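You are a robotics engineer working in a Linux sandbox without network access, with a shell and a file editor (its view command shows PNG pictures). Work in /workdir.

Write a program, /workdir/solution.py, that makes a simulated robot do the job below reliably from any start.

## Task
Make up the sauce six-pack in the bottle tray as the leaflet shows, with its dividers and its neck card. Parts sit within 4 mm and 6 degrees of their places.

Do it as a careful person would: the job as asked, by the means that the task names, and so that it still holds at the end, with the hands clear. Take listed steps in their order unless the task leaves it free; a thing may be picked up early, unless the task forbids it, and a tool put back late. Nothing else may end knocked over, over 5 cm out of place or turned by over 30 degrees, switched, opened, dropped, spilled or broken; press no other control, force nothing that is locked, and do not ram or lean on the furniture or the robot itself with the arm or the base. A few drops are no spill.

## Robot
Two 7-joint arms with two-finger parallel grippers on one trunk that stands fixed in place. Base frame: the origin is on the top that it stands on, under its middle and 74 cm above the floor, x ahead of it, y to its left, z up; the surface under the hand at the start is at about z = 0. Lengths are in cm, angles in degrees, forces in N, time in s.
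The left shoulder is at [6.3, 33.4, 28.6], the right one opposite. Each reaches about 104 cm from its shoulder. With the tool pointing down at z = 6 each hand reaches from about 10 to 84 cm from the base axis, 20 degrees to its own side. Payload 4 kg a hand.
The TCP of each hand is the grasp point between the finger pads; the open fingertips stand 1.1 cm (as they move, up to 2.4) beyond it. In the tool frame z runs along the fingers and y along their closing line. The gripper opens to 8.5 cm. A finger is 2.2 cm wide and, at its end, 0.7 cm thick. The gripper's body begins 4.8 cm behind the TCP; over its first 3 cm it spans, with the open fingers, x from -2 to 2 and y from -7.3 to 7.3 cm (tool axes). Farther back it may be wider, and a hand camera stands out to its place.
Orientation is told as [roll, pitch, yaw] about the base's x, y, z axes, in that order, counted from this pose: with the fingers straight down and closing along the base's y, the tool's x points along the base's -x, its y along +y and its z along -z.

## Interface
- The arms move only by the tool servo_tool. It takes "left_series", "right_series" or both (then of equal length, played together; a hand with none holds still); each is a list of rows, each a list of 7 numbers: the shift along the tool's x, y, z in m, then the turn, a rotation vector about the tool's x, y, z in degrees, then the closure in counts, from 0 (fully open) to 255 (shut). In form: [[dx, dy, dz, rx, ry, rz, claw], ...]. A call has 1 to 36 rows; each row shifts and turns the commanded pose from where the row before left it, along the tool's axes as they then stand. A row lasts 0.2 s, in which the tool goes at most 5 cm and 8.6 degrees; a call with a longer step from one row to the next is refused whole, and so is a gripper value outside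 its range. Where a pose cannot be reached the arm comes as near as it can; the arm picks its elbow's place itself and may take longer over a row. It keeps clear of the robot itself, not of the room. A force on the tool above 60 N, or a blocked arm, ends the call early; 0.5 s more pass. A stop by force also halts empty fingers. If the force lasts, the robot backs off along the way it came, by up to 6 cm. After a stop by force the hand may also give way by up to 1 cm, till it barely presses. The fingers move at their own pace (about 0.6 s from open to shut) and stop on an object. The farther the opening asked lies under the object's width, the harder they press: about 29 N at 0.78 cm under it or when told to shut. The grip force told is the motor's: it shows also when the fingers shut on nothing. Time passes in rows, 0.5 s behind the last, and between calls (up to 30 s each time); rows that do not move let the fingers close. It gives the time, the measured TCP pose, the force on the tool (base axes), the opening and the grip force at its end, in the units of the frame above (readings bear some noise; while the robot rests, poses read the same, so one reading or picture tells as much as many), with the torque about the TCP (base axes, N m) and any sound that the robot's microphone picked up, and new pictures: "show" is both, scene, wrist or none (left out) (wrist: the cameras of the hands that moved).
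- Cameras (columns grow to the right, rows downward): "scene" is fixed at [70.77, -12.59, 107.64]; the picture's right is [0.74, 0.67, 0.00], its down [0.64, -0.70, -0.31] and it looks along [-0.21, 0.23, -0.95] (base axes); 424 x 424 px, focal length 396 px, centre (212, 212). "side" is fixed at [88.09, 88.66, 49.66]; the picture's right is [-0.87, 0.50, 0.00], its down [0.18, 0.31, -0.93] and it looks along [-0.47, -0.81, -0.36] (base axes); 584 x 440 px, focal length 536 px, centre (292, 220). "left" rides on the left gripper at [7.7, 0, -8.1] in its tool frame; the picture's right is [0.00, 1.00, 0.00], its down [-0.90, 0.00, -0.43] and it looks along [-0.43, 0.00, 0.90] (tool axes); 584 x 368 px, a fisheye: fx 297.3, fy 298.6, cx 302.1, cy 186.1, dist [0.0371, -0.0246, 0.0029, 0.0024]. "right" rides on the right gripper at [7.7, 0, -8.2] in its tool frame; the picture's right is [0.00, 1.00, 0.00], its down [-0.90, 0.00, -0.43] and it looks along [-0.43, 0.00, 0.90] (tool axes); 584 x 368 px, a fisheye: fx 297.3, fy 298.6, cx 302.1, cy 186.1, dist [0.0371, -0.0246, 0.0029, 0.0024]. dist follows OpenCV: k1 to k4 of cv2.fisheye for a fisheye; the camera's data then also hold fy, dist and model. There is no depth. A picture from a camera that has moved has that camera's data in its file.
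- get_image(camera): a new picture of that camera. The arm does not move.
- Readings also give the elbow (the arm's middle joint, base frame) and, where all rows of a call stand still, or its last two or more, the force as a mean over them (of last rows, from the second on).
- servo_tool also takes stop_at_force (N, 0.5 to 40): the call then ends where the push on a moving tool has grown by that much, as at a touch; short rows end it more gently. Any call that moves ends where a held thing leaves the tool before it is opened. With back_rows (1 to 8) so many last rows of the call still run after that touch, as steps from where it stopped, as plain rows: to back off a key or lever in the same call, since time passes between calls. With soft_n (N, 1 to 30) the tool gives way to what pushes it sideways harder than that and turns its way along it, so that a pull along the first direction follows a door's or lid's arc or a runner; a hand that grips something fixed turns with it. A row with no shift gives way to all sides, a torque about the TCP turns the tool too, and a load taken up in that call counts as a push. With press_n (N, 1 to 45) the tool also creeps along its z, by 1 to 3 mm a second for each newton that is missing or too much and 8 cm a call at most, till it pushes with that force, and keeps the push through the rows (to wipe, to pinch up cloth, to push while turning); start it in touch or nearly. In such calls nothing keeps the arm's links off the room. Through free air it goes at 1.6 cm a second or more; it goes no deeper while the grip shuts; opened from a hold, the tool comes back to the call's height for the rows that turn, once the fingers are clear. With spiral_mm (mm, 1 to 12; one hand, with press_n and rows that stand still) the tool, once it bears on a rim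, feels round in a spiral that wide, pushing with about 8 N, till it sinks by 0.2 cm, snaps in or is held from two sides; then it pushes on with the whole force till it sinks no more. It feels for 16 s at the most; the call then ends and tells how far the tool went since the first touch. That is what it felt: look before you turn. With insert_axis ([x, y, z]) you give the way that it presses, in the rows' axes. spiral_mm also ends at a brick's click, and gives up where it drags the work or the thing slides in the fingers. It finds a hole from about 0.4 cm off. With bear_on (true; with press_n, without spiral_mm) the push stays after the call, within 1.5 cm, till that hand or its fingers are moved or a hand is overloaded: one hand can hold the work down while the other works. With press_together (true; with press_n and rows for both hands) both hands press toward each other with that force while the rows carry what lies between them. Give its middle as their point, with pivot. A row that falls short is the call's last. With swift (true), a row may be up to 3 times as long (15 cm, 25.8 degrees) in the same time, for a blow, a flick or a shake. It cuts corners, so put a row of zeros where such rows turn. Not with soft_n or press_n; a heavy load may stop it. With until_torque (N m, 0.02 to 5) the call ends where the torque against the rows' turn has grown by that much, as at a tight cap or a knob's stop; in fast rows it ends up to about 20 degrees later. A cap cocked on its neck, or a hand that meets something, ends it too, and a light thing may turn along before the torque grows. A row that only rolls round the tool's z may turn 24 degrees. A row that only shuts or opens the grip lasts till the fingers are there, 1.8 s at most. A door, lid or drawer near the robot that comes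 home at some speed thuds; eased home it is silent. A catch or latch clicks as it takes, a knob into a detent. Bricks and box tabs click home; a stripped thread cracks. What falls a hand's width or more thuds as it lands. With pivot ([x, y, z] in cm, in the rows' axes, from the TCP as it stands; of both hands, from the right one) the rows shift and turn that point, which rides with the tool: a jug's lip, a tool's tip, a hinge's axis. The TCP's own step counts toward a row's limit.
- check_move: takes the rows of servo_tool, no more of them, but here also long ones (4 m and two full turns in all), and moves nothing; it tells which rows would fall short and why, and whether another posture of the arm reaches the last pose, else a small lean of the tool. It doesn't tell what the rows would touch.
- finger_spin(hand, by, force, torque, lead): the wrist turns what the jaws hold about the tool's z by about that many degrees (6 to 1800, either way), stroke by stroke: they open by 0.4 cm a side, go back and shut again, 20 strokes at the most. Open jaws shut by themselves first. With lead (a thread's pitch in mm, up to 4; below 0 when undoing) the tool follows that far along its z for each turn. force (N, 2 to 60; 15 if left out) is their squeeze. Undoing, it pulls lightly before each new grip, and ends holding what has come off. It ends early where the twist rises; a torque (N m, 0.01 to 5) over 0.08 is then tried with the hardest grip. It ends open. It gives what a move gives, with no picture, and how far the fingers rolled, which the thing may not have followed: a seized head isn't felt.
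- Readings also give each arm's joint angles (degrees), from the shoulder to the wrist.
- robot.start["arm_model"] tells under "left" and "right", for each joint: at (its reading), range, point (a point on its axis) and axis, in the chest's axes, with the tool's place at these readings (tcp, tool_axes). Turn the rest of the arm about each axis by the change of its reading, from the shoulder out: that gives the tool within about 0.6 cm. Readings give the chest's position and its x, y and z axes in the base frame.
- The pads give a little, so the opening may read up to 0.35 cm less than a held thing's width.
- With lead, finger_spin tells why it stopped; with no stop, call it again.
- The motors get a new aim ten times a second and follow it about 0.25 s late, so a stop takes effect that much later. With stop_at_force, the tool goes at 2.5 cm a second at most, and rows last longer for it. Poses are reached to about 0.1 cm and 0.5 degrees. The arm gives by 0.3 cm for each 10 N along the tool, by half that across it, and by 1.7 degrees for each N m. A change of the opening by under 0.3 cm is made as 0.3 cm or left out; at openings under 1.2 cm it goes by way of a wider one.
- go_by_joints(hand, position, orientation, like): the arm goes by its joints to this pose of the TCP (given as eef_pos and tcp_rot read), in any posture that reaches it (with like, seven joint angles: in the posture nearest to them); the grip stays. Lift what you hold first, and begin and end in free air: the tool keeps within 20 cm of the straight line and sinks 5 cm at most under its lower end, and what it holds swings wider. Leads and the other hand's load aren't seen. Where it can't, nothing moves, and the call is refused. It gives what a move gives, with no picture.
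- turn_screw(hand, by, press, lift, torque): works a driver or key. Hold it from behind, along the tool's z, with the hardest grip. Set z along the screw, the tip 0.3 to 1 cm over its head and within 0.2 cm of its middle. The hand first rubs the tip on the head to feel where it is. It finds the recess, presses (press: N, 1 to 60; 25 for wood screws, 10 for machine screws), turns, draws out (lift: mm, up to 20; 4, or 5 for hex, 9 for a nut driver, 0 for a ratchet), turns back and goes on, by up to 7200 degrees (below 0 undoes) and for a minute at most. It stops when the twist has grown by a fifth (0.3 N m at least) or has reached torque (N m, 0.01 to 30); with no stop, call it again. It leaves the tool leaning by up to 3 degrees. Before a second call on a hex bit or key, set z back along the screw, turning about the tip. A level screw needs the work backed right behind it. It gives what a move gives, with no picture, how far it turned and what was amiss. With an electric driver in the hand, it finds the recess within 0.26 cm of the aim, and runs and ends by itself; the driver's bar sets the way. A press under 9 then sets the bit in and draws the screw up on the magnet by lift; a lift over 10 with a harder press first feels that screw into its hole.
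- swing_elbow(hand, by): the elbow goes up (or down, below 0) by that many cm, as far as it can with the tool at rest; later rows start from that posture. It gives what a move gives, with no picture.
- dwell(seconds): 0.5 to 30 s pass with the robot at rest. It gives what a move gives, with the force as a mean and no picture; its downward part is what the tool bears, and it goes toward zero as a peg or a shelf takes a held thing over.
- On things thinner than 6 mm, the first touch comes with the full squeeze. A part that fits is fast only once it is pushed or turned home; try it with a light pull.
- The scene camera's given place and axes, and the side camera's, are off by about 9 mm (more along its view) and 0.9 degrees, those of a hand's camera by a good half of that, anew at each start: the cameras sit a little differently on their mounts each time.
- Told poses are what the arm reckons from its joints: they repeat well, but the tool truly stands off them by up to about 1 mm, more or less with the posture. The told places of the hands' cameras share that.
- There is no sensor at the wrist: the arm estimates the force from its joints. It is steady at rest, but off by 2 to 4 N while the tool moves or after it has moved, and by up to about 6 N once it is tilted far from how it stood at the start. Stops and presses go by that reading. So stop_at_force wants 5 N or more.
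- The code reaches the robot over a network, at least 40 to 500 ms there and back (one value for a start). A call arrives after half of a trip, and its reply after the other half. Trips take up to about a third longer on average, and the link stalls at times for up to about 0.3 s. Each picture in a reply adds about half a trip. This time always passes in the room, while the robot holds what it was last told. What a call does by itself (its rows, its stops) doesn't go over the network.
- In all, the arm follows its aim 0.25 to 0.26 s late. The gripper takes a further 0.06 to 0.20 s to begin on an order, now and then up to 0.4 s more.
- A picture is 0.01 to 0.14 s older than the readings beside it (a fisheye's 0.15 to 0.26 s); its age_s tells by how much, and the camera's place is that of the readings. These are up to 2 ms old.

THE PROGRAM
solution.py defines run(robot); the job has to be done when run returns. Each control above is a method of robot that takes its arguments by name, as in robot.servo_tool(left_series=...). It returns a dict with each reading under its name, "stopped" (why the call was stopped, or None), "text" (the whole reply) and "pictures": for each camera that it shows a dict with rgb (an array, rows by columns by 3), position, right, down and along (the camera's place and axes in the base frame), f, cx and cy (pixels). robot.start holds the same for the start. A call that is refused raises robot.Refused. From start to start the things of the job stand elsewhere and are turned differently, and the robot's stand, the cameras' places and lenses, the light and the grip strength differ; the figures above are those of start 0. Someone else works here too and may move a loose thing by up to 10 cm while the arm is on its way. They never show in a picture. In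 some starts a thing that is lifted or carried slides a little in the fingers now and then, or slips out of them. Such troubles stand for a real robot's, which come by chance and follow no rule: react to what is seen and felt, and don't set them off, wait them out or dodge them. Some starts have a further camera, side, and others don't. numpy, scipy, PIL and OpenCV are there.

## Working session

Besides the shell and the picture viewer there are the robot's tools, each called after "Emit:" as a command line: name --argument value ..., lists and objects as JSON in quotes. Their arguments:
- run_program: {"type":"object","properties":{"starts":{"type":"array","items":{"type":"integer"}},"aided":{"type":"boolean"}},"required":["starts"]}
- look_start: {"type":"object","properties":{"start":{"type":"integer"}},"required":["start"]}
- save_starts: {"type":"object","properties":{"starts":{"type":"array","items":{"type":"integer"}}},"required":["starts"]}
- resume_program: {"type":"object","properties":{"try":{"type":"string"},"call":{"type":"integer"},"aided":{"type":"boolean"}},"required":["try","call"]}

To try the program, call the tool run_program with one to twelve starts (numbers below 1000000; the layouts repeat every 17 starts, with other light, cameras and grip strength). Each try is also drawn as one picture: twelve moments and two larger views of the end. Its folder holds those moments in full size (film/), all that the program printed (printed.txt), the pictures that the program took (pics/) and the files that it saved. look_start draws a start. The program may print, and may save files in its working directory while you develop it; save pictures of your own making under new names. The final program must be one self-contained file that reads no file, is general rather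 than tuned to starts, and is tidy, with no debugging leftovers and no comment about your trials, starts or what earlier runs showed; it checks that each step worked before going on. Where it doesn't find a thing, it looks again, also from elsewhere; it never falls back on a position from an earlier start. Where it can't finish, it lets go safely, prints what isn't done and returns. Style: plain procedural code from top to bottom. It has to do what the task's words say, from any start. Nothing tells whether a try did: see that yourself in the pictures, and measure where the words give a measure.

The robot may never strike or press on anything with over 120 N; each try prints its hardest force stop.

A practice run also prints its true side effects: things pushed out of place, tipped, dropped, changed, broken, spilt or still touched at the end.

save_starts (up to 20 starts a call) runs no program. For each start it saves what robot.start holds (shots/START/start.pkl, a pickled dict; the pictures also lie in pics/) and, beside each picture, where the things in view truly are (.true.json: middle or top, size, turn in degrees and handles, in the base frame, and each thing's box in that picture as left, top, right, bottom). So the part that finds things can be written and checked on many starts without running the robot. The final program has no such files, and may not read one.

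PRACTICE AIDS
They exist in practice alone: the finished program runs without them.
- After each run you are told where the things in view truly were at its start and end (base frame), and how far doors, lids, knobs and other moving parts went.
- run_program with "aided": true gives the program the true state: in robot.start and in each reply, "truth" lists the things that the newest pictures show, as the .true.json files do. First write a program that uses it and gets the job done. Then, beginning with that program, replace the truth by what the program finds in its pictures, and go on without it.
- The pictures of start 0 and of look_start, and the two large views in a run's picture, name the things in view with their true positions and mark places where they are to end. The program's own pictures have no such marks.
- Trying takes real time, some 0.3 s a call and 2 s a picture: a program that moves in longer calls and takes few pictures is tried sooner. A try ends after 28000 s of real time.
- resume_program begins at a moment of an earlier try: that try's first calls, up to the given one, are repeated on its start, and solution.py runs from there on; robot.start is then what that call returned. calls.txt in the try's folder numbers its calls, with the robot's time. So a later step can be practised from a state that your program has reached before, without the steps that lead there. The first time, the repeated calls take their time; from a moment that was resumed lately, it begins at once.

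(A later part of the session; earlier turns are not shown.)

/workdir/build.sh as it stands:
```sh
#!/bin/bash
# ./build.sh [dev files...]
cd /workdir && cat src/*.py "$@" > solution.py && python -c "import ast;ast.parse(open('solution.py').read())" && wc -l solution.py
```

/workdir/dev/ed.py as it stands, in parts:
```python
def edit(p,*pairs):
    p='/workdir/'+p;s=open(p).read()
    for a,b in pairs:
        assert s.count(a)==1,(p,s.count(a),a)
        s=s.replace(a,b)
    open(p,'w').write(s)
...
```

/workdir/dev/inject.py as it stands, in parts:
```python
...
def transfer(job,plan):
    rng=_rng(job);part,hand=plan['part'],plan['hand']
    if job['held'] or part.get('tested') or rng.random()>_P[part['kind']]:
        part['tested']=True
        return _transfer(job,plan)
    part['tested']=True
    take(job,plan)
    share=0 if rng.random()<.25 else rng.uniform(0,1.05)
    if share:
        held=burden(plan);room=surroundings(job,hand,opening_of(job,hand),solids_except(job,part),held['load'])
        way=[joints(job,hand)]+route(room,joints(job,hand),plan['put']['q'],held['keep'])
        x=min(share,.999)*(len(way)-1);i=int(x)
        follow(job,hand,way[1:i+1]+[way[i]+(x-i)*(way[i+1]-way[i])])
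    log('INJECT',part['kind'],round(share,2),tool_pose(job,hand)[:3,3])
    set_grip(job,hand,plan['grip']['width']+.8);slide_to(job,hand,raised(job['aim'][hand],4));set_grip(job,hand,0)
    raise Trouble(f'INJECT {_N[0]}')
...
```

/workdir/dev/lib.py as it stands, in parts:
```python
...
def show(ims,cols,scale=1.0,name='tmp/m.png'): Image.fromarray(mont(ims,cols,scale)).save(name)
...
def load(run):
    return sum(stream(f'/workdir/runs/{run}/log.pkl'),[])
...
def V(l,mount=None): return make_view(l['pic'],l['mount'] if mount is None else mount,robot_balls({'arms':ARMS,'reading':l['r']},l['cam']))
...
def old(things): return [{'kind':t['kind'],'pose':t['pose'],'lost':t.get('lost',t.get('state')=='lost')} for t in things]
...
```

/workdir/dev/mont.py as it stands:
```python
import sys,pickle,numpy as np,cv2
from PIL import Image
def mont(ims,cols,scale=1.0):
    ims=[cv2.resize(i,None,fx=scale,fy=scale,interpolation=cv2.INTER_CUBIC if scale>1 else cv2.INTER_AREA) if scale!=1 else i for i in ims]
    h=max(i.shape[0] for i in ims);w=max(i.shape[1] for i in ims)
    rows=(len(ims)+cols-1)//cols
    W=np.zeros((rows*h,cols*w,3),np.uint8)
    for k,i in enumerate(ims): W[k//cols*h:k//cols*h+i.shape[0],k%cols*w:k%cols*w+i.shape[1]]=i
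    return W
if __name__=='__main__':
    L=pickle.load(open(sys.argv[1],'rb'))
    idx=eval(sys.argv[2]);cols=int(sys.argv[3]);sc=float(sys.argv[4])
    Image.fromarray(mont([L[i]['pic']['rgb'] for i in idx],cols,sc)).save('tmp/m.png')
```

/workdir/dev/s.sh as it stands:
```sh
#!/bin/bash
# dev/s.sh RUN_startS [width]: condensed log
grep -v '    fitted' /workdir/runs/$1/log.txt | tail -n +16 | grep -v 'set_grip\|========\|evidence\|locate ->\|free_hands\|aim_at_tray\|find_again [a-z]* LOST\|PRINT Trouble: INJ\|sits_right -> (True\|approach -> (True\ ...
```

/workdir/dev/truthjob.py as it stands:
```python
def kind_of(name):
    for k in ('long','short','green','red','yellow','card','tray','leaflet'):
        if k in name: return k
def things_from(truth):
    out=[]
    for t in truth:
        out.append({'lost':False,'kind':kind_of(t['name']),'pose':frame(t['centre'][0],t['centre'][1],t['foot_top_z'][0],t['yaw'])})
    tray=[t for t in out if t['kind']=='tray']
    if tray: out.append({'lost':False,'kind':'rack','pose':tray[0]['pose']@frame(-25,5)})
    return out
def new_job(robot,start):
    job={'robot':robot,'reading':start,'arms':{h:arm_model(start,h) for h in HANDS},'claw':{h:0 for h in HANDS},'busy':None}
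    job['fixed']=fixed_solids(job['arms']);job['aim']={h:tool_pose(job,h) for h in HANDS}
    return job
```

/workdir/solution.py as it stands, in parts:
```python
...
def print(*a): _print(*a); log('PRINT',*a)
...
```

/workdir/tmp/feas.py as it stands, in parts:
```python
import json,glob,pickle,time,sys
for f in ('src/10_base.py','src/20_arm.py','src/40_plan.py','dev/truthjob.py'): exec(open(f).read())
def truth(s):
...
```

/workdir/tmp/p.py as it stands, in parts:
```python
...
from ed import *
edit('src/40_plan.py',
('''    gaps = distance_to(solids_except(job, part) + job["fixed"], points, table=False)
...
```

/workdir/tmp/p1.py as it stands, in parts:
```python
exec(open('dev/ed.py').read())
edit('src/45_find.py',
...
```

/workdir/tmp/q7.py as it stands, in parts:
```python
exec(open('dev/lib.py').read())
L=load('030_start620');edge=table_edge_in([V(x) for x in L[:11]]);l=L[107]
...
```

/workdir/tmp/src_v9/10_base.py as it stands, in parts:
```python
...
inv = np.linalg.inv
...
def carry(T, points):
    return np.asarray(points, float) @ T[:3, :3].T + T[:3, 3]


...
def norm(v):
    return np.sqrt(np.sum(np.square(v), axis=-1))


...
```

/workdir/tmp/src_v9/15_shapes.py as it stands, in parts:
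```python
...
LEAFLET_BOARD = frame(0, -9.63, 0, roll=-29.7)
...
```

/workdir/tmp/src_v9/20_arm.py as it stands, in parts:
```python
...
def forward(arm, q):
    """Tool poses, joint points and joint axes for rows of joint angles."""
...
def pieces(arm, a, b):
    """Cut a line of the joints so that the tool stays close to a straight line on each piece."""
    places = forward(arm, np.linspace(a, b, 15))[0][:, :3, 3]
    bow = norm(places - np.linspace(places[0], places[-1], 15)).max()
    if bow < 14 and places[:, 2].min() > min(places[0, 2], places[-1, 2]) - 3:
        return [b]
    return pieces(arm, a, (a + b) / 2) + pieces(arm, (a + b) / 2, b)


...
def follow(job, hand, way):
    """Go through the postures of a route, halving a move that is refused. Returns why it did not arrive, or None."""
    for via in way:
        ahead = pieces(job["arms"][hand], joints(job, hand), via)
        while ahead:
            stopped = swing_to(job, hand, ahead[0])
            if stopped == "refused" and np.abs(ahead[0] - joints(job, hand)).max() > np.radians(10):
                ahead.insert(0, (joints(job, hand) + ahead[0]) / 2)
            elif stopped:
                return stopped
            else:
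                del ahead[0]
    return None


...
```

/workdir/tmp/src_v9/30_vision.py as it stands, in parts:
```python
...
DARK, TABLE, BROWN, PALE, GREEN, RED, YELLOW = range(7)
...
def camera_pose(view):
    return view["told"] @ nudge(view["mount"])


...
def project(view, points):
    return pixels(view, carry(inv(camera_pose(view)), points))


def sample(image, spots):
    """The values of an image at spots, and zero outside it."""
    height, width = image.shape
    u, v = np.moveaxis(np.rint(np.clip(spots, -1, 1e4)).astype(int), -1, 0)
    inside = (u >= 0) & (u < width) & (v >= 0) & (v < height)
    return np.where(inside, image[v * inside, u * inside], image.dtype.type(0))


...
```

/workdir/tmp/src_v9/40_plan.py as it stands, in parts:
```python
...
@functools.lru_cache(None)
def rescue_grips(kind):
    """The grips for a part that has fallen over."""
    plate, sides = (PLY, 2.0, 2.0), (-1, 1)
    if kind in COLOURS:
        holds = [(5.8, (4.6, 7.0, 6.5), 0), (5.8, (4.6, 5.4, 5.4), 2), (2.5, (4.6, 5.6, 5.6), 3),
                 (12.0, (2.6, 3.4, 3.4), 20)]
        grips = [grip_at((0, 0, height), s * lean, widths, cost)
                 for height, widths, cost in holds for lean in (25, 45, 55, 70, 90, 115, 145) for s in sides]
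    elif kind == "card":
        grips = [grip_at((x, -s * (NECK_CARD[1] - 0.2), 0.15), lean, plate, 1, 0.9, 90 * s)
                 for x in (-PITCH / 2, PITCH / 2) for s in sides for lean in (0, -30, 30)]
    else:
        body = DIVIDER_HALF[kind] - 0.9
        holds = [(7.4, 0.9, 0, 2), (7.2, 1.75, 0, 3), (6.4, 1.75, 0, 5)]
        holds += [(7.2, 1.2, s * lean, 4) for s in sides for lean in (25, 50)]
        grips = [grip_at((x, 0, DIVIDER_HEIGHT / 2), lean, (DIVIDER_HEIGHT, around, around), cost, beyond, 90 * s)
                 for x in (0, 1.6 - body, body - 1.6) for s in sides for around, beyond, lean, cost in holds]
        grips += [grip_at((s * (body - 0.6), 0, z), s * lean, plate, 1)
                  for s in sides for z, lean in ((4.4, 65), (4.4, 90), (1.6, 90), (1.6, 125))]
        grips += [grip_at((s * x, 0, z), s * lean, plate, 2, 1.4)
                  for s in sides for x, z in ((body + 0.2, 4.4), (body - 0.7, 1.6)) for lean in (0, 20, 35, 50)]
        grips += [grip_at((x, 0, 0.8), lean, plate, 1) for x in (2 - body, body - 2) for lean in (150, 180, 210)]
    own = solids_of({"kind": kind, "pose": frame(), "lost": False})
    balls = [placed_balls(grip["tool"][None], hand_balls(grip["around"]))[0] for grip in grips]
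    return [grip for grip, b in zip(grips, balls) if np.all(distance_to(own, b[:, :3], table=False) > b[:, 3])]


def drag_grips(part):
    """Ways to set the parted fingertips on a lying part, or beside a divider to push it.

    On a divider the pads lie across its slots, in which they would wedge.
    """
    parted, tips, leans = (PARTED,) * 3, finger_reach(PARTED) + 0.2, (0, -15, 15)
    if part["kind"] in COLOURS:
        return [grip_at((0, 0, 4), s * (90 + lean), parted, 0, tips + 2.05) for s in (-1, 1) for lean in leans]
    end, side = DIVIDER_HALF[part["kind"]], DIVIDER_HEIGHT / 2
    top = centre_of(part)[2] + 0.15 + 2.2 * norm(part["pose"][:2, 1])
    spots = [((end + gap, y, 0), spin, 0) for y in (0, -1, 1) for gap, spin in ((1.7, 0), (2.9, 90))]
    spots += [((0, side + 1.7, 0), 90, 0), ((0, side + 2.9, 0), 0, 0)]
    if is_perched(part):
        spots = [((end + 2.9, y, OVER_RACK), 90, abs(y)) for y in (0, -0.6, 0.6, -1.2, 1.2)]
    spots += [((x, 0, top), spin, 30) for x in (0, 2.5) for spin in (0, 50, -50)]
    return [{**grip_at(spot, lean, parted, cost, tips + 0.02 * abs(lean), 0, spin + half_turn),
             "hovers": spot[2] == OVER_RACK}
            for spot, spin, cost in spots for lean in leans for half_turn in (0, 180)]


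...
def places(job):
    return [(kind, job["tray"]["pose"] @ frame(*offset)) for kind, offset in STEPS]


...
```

```bash
cd /workdir && for s in 623 631 622; do echo == $s; dev/s.sh 030_start$s 140 | grep -v "lower -> (True\|take -> \|stray_bottle\|grip 2.6,5.0 lean [0-9]* to" | head -42; done
```

```text
== 623
[c40] plan_step -> right cost 2.7 grip 0.3,2.6 lean 0 to [38.97 24.64 0.3 ] lean 0
[c57] INJECT long 0.6 [28.87 22.72 13.92]
[c75] find_again -> long at [26.65 25.01 0.92] lean 99 err [ 0.05 -0.09 0.22] tilt 100 (13.9s)
[c75] TEST DRAG right [-0.5 5.98 0. ] long at [26.65 25.01 0.92] lean 99 err [ 0.05 -0.09 0.22] tilt 100
[c82] stopped servo_tool stopped in row 9 (right hand): the force on the tool changed by as much as was asked
[c84] drag -> long LOST at [26.15 30.99 0.15] lean 90 err [-0.45 5.39 -0.45] tilt 99 (0.0s)
[c96] find_again -> long at [26.69 25.56 0.15] lean 90 err [ 0.09 -0.04 -0.45] tilt 99 (14.0s)
[c96] plan_step -> right cost 11.1 grip 5.8,7.2 lean 90 to [50. 0. 13.] lean 45 HANDOVER
[c116] PRINT Trouble: the long divider is not in the hand.
[c119] put_aside 
[c139] find_again -> long at [26.6 25.36 0.91] lean 98 err [ 0. -0.14 0.31] tilt 100 (13.2s)
[c139] plan_step -> right cost 12.2 grip 5.8,7.2 lean 90 to [50. 0. 13.] lean 45 HANDOVER
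[c148] PRINT Trouble: the long divider is not in the hand.
[c163] find_again -> long at [25.36 27.28 0.15] lean 90 err [ 0.06 -0.12 -0.05] tilt 90 (13.3s)
[c163] plan_step -> right cost 11.5 grip 5.8,7.2 lean 90 to [50. 0. 13.] lean 45 HANDOVER
[c199] plan_step -> left cost 2.7 grip 0.3,2.6 lean 0 to [37.1 22.77 0.3 ] lean 0
[c219] plan_step -> left cost 2.8 grip 0.3,2.6 lean 0 to [40.84 26.52 0.3 ] lean 0
[c249] INJECT green 0 [43.96 15.26 20.39]
[c267] find_again -> green at [36.44 7.5 2.57] lean 91 err [ 0.24 -0.1 -0.03] tilt 90 (7.5s)
[c267] plan_step -> right cost 17.1 grip 4.6,5.6 lean 55 to [50. 15. 0.] lean 0
[c336] INJECT red 0 [51.68 30.73 20.41]
[c354] find_again -> red at [48.25 38.43 2.3 ] lean 90 err [ 0.05 -0.17 0. ] tilt 90 (6.3s)
[c354] plan_step -> left cost 13.4 grip 4.6,5.4 lean 55 to [60. 25. 0.] lean 0
[c467] plan_step -> left cost 1.8 grip 0.3,3.0 lean 0 to [38.97 24.64 9.3 ] lean 0
[c476] INJECT card 0 [37.2 2.28 14.46]
[c494] find_again -> card at [37.2 2.24 3.2 ] lean 0 err [ 0.1 -0.16 0. ] tilt 0 (2.9s)
[c494] plan_step -> left cost 1.7 grip 0.3,3.0 lean 0 to [38.97 24.64 9.3 ] lean 0
[c515] pack_is_whole -> True (0.5s)
[c519] PRINT The six-pack is made up.
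== 631
[c42] plan_step -> left cost 5.7 grip 0.3,2.6 lean 30 to [20.02 24.92 0.3 ] lean 0
[c54] INJECT long 0 [29.15 50.41 13.59]
[c72] find_again -> long at [27.03 49.87 3.77] lean 50 err [ 0.03 -0.13 -0.03] tilt 49 (13.8s)
[c72] TEST DRAG left [0. 3.5 0. ] long at [27.03 49.87 3.77] lean 50 err [ 0.03 -0.13 -0.03] tilt 49
[c81] drag -> long LOST at [27.04 53.37 3.77] lean 50 err [-0.76 -0.03 -0.53] tilt 26 (0.0s)
[c93] find_again -> long at [28. 53.3 4.23] lean 27 err [ 0.2 -0.1 -0.07] tilt 26 (13.6s)
[c93] plan_step -> left cost 11.0 grip 0.3,2.0 lean 0 to [ 40. -15. 0.] lean 0
[c109] plan_step -> right cost 2.2 grip 0.3,2.6 lean 0 to [20.02 24.92 0.3 ] lean 0
[c135] plan_step -> right cost 5.2 grip 0.3,2.6 lean 20 to [20.01 22.27 0.3 ] lean 0
[c154] plan_step -> left cost 5.8 grip 0.3,2.6 lean 20 to [20.02 27.57 0.3 ] lean 0
[c170] INJECT short 0.54 [27.56 37.26 13.35]
[c188] find_again -> short at [21.97 38.7 0.68] lean 94 err [ 0.07 -0.1 0.08] tilt 94 (9.4s)
[c188] plan_step -> DRAG right [9.69 2.47 0. ] short at [21.97 38.7 0.68] lean 94 err [ 0.07 -0.1 0.08] tilt 94 (2.3s)
[c198] stopped servo_tool stopped in row 9 (right hand): the force on the tool changed by as much as was asked
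[c200] drag -> short LOST at [31.66 41.16 0.15] lean 90 err [ 7.66 1.66 -0.45] tilt 94 (0.0s)
[c212] find_again -> short at [23.87 39.6 0.15] lean 90 err [-0.13 0.1 -0.45] tilt 94 (9.3s)
[c212] plan_step -> DRAG right [9.75 2.21 0. ] short at [23.87 39.6 0.15] lean 90 err [-0.13 0.1 -0.45] tilt 94 (3.1s)
[c222] stopped servo_tool stopped in row 9 (right hand): the force on the tool changed by as much as was asked
[c224] drag -> short LOST at [33.74 41.7 0.15] lean 90 err [ 6.04 1.4 -0.05] tilt 90 (0.0s)
[c236] find_again -> short at [27.76 40.29 0.15] lean 90 err [ 0.06 -0.01 -0.05] tilt 90 (9.7s)
[c236] plan_step -> DRAG left [13.41 8.73 0. ] short at [27.76 40.29 0.15] lean 90 err [ 0.06 -0.01 -0.05] tilt 90 (4.4s)
[c249] stopped servo_tool stopped in row 9 (left hand): the force on the tool changed by as much as was asked
[c252] drag -> short LOST at [41.21 48.96 0.15] lean 90 err [ 0.91 0.46 -0.05] tilt 90 (0.0s)
[c264] find_again -> short at [40.37 48.38 0.15] lean 90 err [ 0.07 -0.12 -0.05] tilt 90 (7.8s)
[c264] plan_step -> left cost 11.6 grip 5.8,7.2 lean 90 to [ 40. -15. 13.] lean 45 HANDOVER
[c281] REFUSED go_by_joints it found no way there; nothing moved
[c409] INJECT yellow 0 [35.84 27.02 20.32]
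[c427] find_again -> yellow at [30.08 38.99 2.3 ] lean 90 err [-0.02 0.09 0. ] tilt 90 (5.2s)
[c427] TEST DRAG right [ 5.21 -2.98 -0. ] yellow at [30.08 38.99 2.3 ] lean 90 err [-0.02 0.09 0. ] tilt 90
[c437] stopped servo_tool stopped in row 9 (right hand): the force on the tool changed by as much as was asked
[c439] stopped servo_tool stopped in row 3 (right hand): the held thing left the tool
[c439] drag -> yellow LOST at [35.27 35.98 2.3 ] lean 90 err [ 1.17 -1.12 0. ] tilt 90 (0.0s)
[c451] find_again -> yellow at [34.09 37.05 2.3 ] lean 90 err [-0.01 -0.05 0. ] tilt 90 (5.3s)
[c451] plan_step -> left cost 12.4 grip 4.6,7.0 lean 45 to [25. 0. 0.] lean 0
[c540] plan_step -> left cost 5.2 grip 0.3,3.0 lean 20 to [20.02 24.92 9.3 ] lean 0
[c552] INJECT card 0 [ 7.37 51.23 14.32]
[c570] find_again -> card at [ 6.96 48.35 3.2 ] lean 0 err [ 0.06 -0.15 0. ] tilt 0 (2.8s)
[c570] plan_step -> left cost 4.2 grip 0.3,3.0 lean 20 to [20.02 24.92 9.3 ] lean 0
[c591] pack_is_whole -> True (0.5s)
[c595] PRINT The six-pack is made up.
== 622
[c40] plan_step -> left cost 5.6 grip 0.3,2.6 lean 30 to [19.95 24.98 0.3 ] lean 0
[c52] INJECT long 0 [29.08 50.34 13.56]
[c70] find_again -> long at [28.86 49.29 3.5 ] lean 0 err [-0.14 -0.01 0. ] tilt 1 (11.7s)
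[c70] plan_step -> left cost 5.5 grip 0.3,2.6 lean 30 to [19.95 24.98 0.3 ] lean 0
[c91] plan_step -> left cost 5.0 grip 0.3,2.6 lean 20 to [19.96 22.33 0.3 ] lean 0
[c112] plan_step -> left cost 5.1 grip 0.3,2.6 lean 20 to [19.95 27.63 0.3 ] lean 0
[c126] INJECT short 0.21 [24.13 47.03 13.57]
[c144] find_again -> short at [26.16 42.67 1.67] lean 95 err [-0.14 -0.13 0.17] tilt 95 (10.0s)
[c144] TEST DRAG right [ 5.76 -1.67 0. ] short at [26.16 42.67 1.67] lean 95 err [-0.14 -0.13 0.17] tilt 95
[c158] drag -> short LOST at [31.92 40.99 0.15] lean 90 err [ 2.52 -1.51 -1.25] tilt 95 (0.0s)
[c170] find_again -> short at [29.49 41.82 2.15] lean 90 err [ 0.09 -0.68 0.75] tilt 95 (9.7s)
[c170] plan_step -> left cost 12.3 grip 5.8,7.4 lean 90 to [ 40. -15. 13.] lean 45 HANDOVER
[c207] stopped servo_tool stopped in row 3 (right hand): the force on the tool changed by as much as was asked
[c210] stopped servo_tool stopped in row 1 (right hand): the force on the tool changed by as much as was asked
[c213] stopped servo_tool stopped in row 1 (right hand): the force on the tool changed by as much as was asked
[c216] stopped servo_tool stopped in row 1 (right hand): the force on the tool changed by as much as was asked
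[c219] stopped servo_tool stopped in row 1 (right hand): the force on the tool changed by as much as was asked
[c222] stopped servo_tool stopped in row 1 (right hand): the force on the tool changed by as much as was asked
[c225] stopped servo_tool stopped in row 2 (right hand): the force on the tool changed by as much as was asked
[c226] lower -> (False, array([ 1.8 , -0.08, -2.18, -0.2 , -0.4 , 0.35]), [0.8, 0.6, 1.7]) (0.1s)
[c227] PRINT Trouble: the short divider does not go down into its place.
[c228] put_aside 
[c232] stopped servo_tool stopped in row 3 (right hand): the force on the tool changed by as much as was asked
[c246] find_again -> short at [ 40.65 -15.42 2.9 ] lean 0 err [ 0.05 -0.02 -0. ] tilt 0 (8.1s)
[c246] plan_step -> right cost 2.2 grip 0.3,2.6 lean 0 to [19.95 27.63 0.3 ] lean 0
[c277] INJECT green 0.12 [25.95 9.58 20.53]
[c296] find_again -> green at [38.96 15.48 2.3 ] lean 90 err [-0.04 -0.12 0. ] tilt 90 (6.9s)
[c296] TEST DRAG right [-5.18 -3.02 0. ] green at [38.96 15.48 2.3 ] lean 90 err [-0.04 -0.12 0. ] tilt 90
[c308] stopped servo_tool stopped in row 9 (right hand): the force on the tool changed by as much as was asked
[c310] stopped servo_tool stopped in row 2 (right hand): the held thing left the tool
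[c310] drag -> green LOST at [33.88 12.47 2.3 ] lean 90 err [-0.32 -0.43 0. ] tilt 90 (0.0s)
[c322] find_again -> green at [34.23 12.74 2.3 ] lean 90 err [ 0.03 -0.16 0. ] tilt 90 (7.0s)
[c322] plan_step -> right cost 11.3 grip 4.6,7.0 lean 55 to [20. 5. 0.] lean 0
[c335] stopped go_by_joints stopped (right hand): the held thing left the tool
[c335] PRINT Trouble: the right arm did not arrive (stopped (right hand): the held thing left the tool
[c350] find_again -> green at [26.89 11.71 2.3 ] lean 90 err [ 0.09 -0.09 0. ] tilt 90 (7.0s)
[c350] plan_step -> right cost 12.7 grip 4.6,7.0 lean 70 to [ 40. -15. 0.] lean 0
[c362] stopped servo_tool stopped in row 4 (right hand): the held thing left the tool
[c362] PRINT Trouble: the green bottle is not in the hand.
[c377] find_again -> green at [27.09 11.59 2.3 ] lean 90 err [ 0.09 -0.11 0. ] tilt 90 (6.8s)
[c377] plan_step -> right cost 12.7 grip 4.6,7.0 lean 70 to [ 40. -15. 0.] lean 0
[c390] stopped go_by_joints stopped (right hand): the held thing left the tool
```

```bash
cd /workdir && cat > tmp/leaf.py <<'EOF'
exec(open('dev/lib.py').read())
ims=[]
for d in sorted(glob.glob('runs/029_*'))+sorted(glob.glob('runs/030_*'))[6:]:
    L=load(d.split('/')[-1]);things=old([l for l in L if len(l['things'])>12][0]['things'])
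    B=[t for t in things if t['kind']=='leaflet'][0]['pose']@LEAFLET_BOARD
    xs,zs=np.meshgrid(np.linspace(-21.2,21.2,420),np.linspace(30.6,0,300));P=carry(B,np.stack([xs,np.full_like(xs,-.15),zs],-1))
    best=None
    for l in L[:24]:
        v=V(l);eye=carry(inv(B),camera_pose(v)[:3,3])
        if eye[1]>0: continue
        uv=project(v,P[::10,::10]);lab=sample(v['labels'],uv)
        area=np.abs(np.cross(np.diff(uv,axis=0)[:,:-1],np.diff(uv,axis=1)[:-1]))
        s=np.sum(np.minimum(area,60)**.3*(lab[:-1,:-1]>=BROWN))
        if best is None or s>best[0]: best=s,v
    im=cv2.remap(best[1]['rgb'],project(best[1],P).astype(np.float32),None,cv2.INTER_CUBIC)
    cv2.putText(im,d[-3:],(370,20),0,.6,(255,0,255),2);ims.append(im);del L
show(ims,4,1.0)
EOF
OMP_NUM_THREADS=1 python tmp/leaf.py 2>&1 | tail -3
```

```text
/workdir/tmp/leaf.py:12: DeprecationWarning: Arrays of 2-dimensional vectors are deprecated. Use arrays of 3-dimensional vectors instead. (deprecated in NumPy 2.0)
  area=np.abs(np.cross(np.diff(uv,axis=0)[:,:-1],np.diff(uv,axis=1)[:-1]))
```

View /workdir/tmp/m.png

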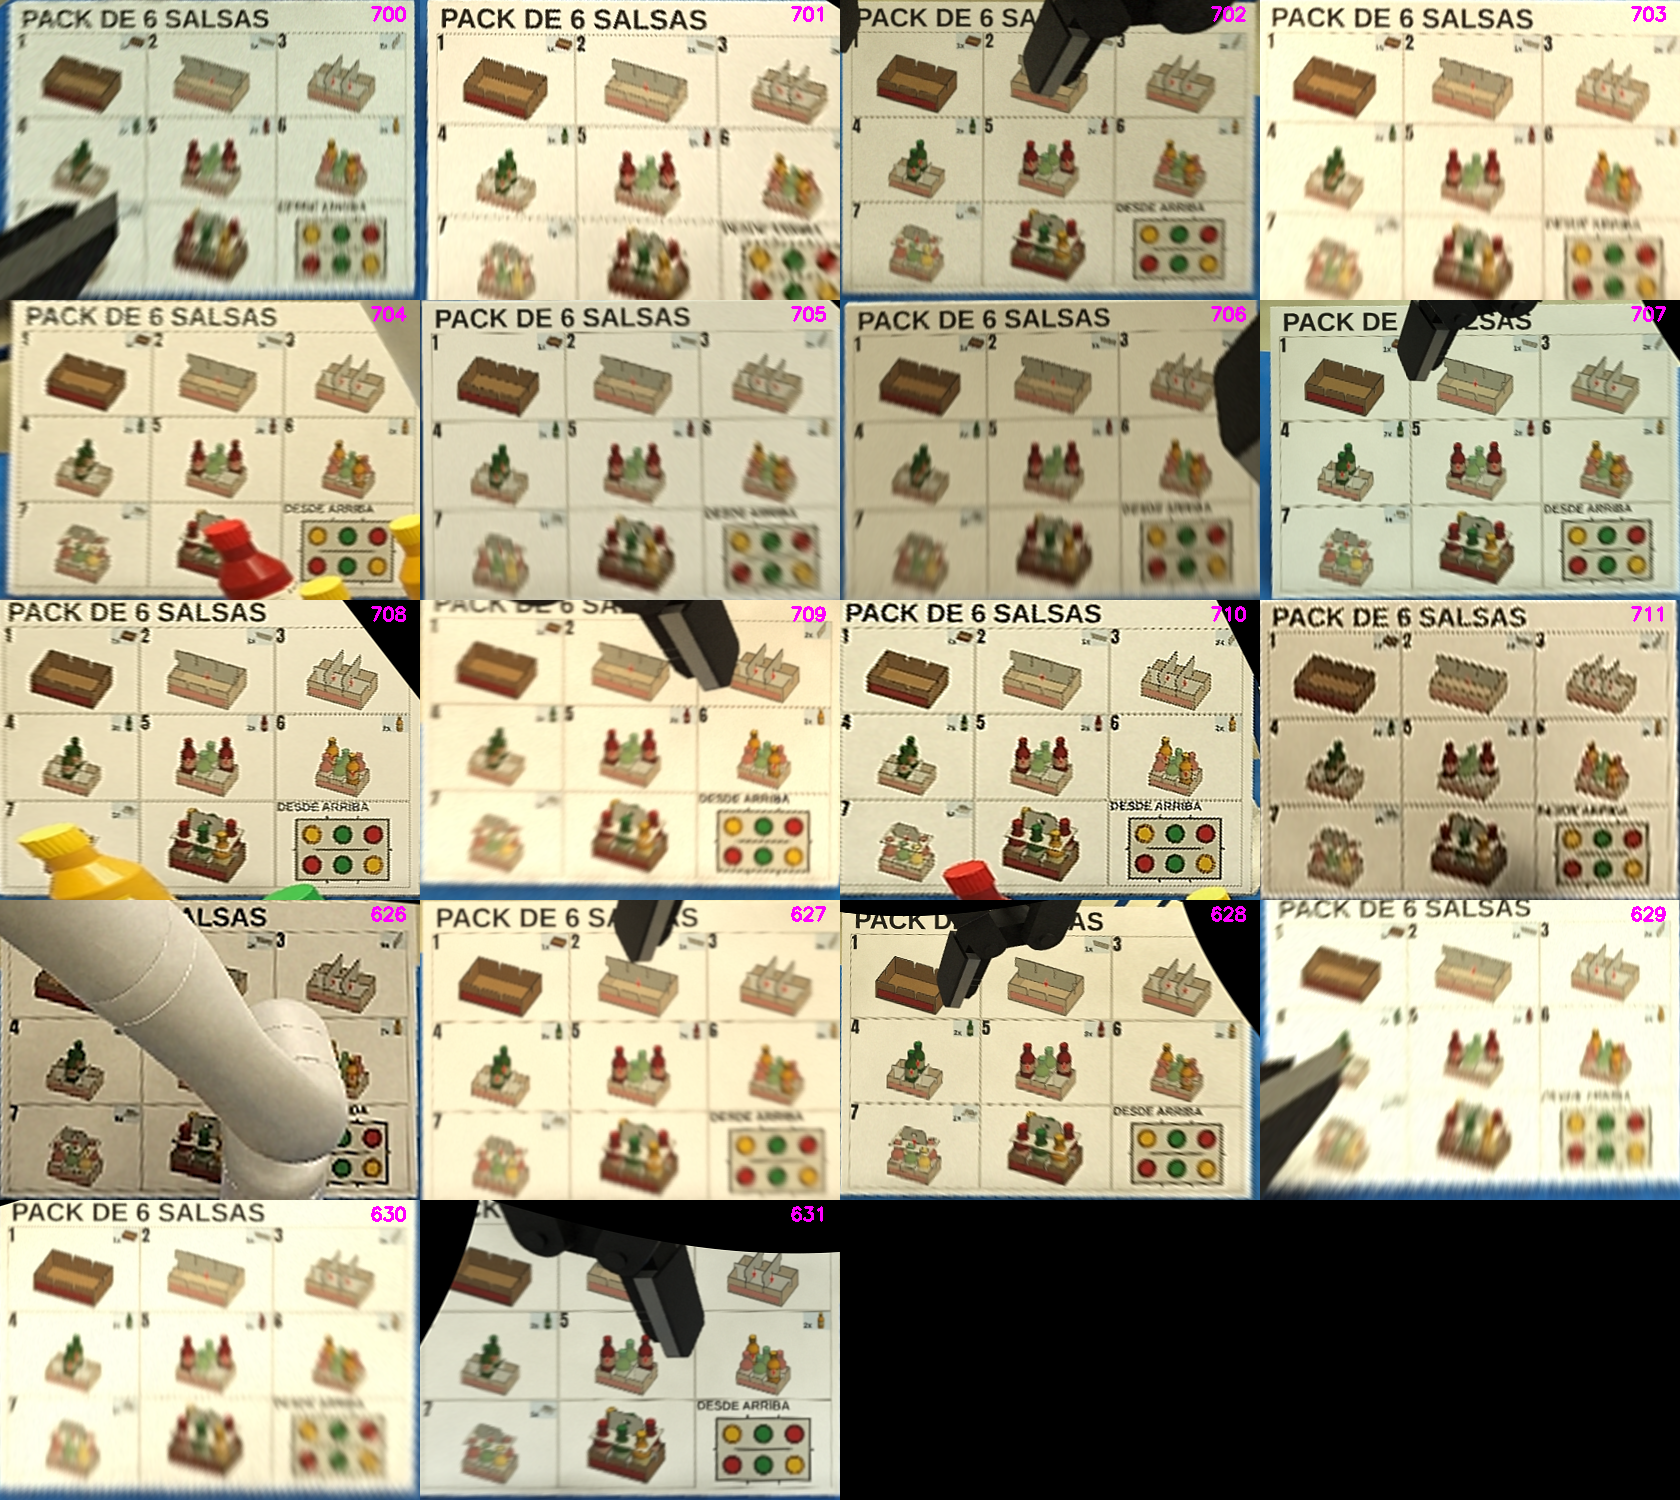

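```bash
cd /workdir && ./build.sh && cat > dev/tidy.py <<'EOF'
import ast,re,collections
s=open('/workdir/solution.py').read();t=ast.parse(s)
for i,l in enumerate(s.split('\n'),1):
    if len(l)>120 or l!=l.rstrip(): print('line',i,len(l))
loads=collections.Counter(n.id for n in ast.walk(t) if isinstance(n,ast.Name) and isinstance(n.ctx,ast.Load))
tops=[]
for n in t.body:
    if isinstance(n,(ast.FunctionDef,ast.ClassDef)): tops.append(n.name)
    elif isinstance(n,ast.Assign): tops+=[x.id for tg in n.targets for x in ast.walk(tg) if isinstance(x,ast.Name)]
    elif isinstance(n,(ast.Import,ast.ImportFrom)): tops+=[a.asname or a.name for a in n.names]
print('unused',[n for n in tops if not loads[n]],'dups',[n for n,c in collections.Counter(tops).items() if c>1])
for f in ast.walk(t):
    if isinstance(f,ast.FunctionDef):
        st={n.id for n in ast.walk(f) if isinstance(n,ast.Name) and isinstance(n.ctx,ast.Store)}|{a.arg for a in f.args.args}
        ld={n.id for n in ast.walk(f) if isinstance(n,ast.Name) and isinstance(n.ctx,ast.Load)}
        if st-ld-{'_'}: print(f.name,'unused locals',st-ld-{'_'})
        sh=st&set(tops)
        if sh: print(f.name,'shadows',sh)
import builtins
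allst={n.id for n in ast.walk(t) if isinstance(n,ast.Name) and isinstance(n.ctx,ast.Store)}|{a.arg for f in ast.walk(t) if isinstance(f,ast.arguments) for a in f.args+[x for x in (f.vararg,f.kwarg) if x]}|set(tops)|{f.name for f in ast.walk(t) if isinstance(f,ast.FunctionDef)}|{h.name for h in ast.walk(t) if isinstance(h,ast.ExceptHandler)}
print('undefined',[n for n in loads if n not in allst and not hasattr(builtins,n)])
print([l for l in s.split('\n') if '#' in l and '-----' not in l])
EOF
python dev/tidy.py; python -m pyflakes solution.py 2>&1 | head -3
```

```text
2104 solution.py
unused ['run'] dups []
faces_of shadows {'pieces'}
pieces shadows {'places'}
outline shadows {'pieces'}
rescue_grips shadows {'holds'}
undefined ['about']
["# The leaflet's steps: the part, and its place in the tray (x, y, z, yaw).", '# Each kind of thing as a camera sees it: a union of convex pieces, less its holes.', '        seen &= points[:, 2] > BOTTLE_SHOULDER  # The glass below mirrors what is around it.', "# How far a camera may be off: on its mount, then still with the arm's posture or, if fixed, away from the tray.", '# Where to try next when a part meets a rim: shifts along and across the pads.', '# How far a part may have slid down in the fingers. A stop higher above its place than that is a rim.', '# The fingertips reach this much deeper for a divider that they take edge to edge, so as not to pass over it.']
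python3.13: No module named pyflakes
```

```bash
cd /workdir && sed -i 's/\bdef pieces(/def legs_of(/; s/return pieces(arm, a, (a + b) \/ 2) + pieces(arm/return legs_of(arm, a, (a + b) \/ 2) + legs_of(arm/; s/ahead = pieces(job/ahead = legs_of(job/' src/20_arm.py && python - <<'EOF'
exec(open('dev/ed.py').read())
edit('src/20_arm.py',('''    places = forward(arm, np.linspace(a, b, 15))[0][:, :3, 3]
    bow = norm(places - np.linspace(places[0], places[-1], 15)).max()
    if bow < 14 and places[:, 2].min() > min(places[0, 2], places[-1, 2]) - 3:
''','''    path = forward(arm, np.linspace(a, b, 15))[0][:, :3, 3]
    bow = norm(path - np.linspace(path[0], path[-1], 15)).max()
    if bow < 14 and path[:, 2].min() > min(path[0, 2], path[-1, 2]) - 3:
'''),('''close to a straight line on each piece."""''','''close to a straight line on each leg."""'''))
import re
s=open('src/40_plan.py').read();i=s.index('def rescue_grips');j=s.index('def drag_grips')
s=s[:i]+s[i:j].replace('holds','spans').replace('''        spans = [(5.8, (4.6, 7.0, 6.5), 0), (5.8, (4.6, 5.4, 5.4), 2), (2.5, (4.6, 5.6, 5.6), 3),
                 (12.0''','''        spans = [(5.8, (4.6, 7.0, 6.5), 0), (5.8, (4.6, 5.4, 5.4), 2), (2.5, (4.6, 5.6, 5.6), 3),
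                 (12.0''')+s[j:]
open('src/40_plan.py','w').write(s)
EOF
./build.sh && python dev/tidy.py | head -5; grep -n "pieces(" src/*.py dev/*.py | head; grep -h "left the tool" runs/01[23]_*/log.txt runs/02[0269]_*/log.txt runs/030_*/log.txt | grep stopped | grep -v PRINT | grep -v TROUBLE | sed -e 's/.*stopped \(servo_tool\|go_by_joints\) stopped\( in row [0-9]*\)\?.*/\1\2/' | sort | uniq -c
```

```text
2104 solution.py
unused ['run'] dups []
undefined ['about']
["# The leaflet's steps: the part, and its place in the tray (x, y, z, yaw).", '# Each kind of thing as a camera sees it: a union of convex pieces, less its holes.', '        seen &= points[:, 2] > BOTTLE_SHOULDER  # The glass below mirrors what is around it.', "# How far a camera may be off: on its mount, then still with the arm's posture or, if fixed, away from the tray.", '# Where to try next when a part meets a rim: shifts along and across the pads.', '# How far a part may have slid down in the fingers. A stop higher above its place than that is a rim.', '# The fingertips reach this much deeper for a divider that they take edge to edge, so as not to pass over it.']
     33 go_by_joints
      1 servo_tool in row 1
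      2 servo_tool in row 2
      1 servo_tool in row 3
     41 servo_tool in row 4
```

```bash
cd /workdir && sed -e "s/^_P=.*/_P={'long':.7,'short':.6,'card':.7,'green':.45,'red':.45,'yellow':.45}/" -e 's/share=0 if rng.random()<.25 else rng.uniform(0,1.05)/share=0 if rng.random()<.45 else rng.uniform(0,.6)/' dev/inject.py | sed '/^_plan_step=plan_step/,$d' > dev/inject3.py && ./build.sh dev/hook.py dev/inject3.py
```

```text
2242 solution.py
```

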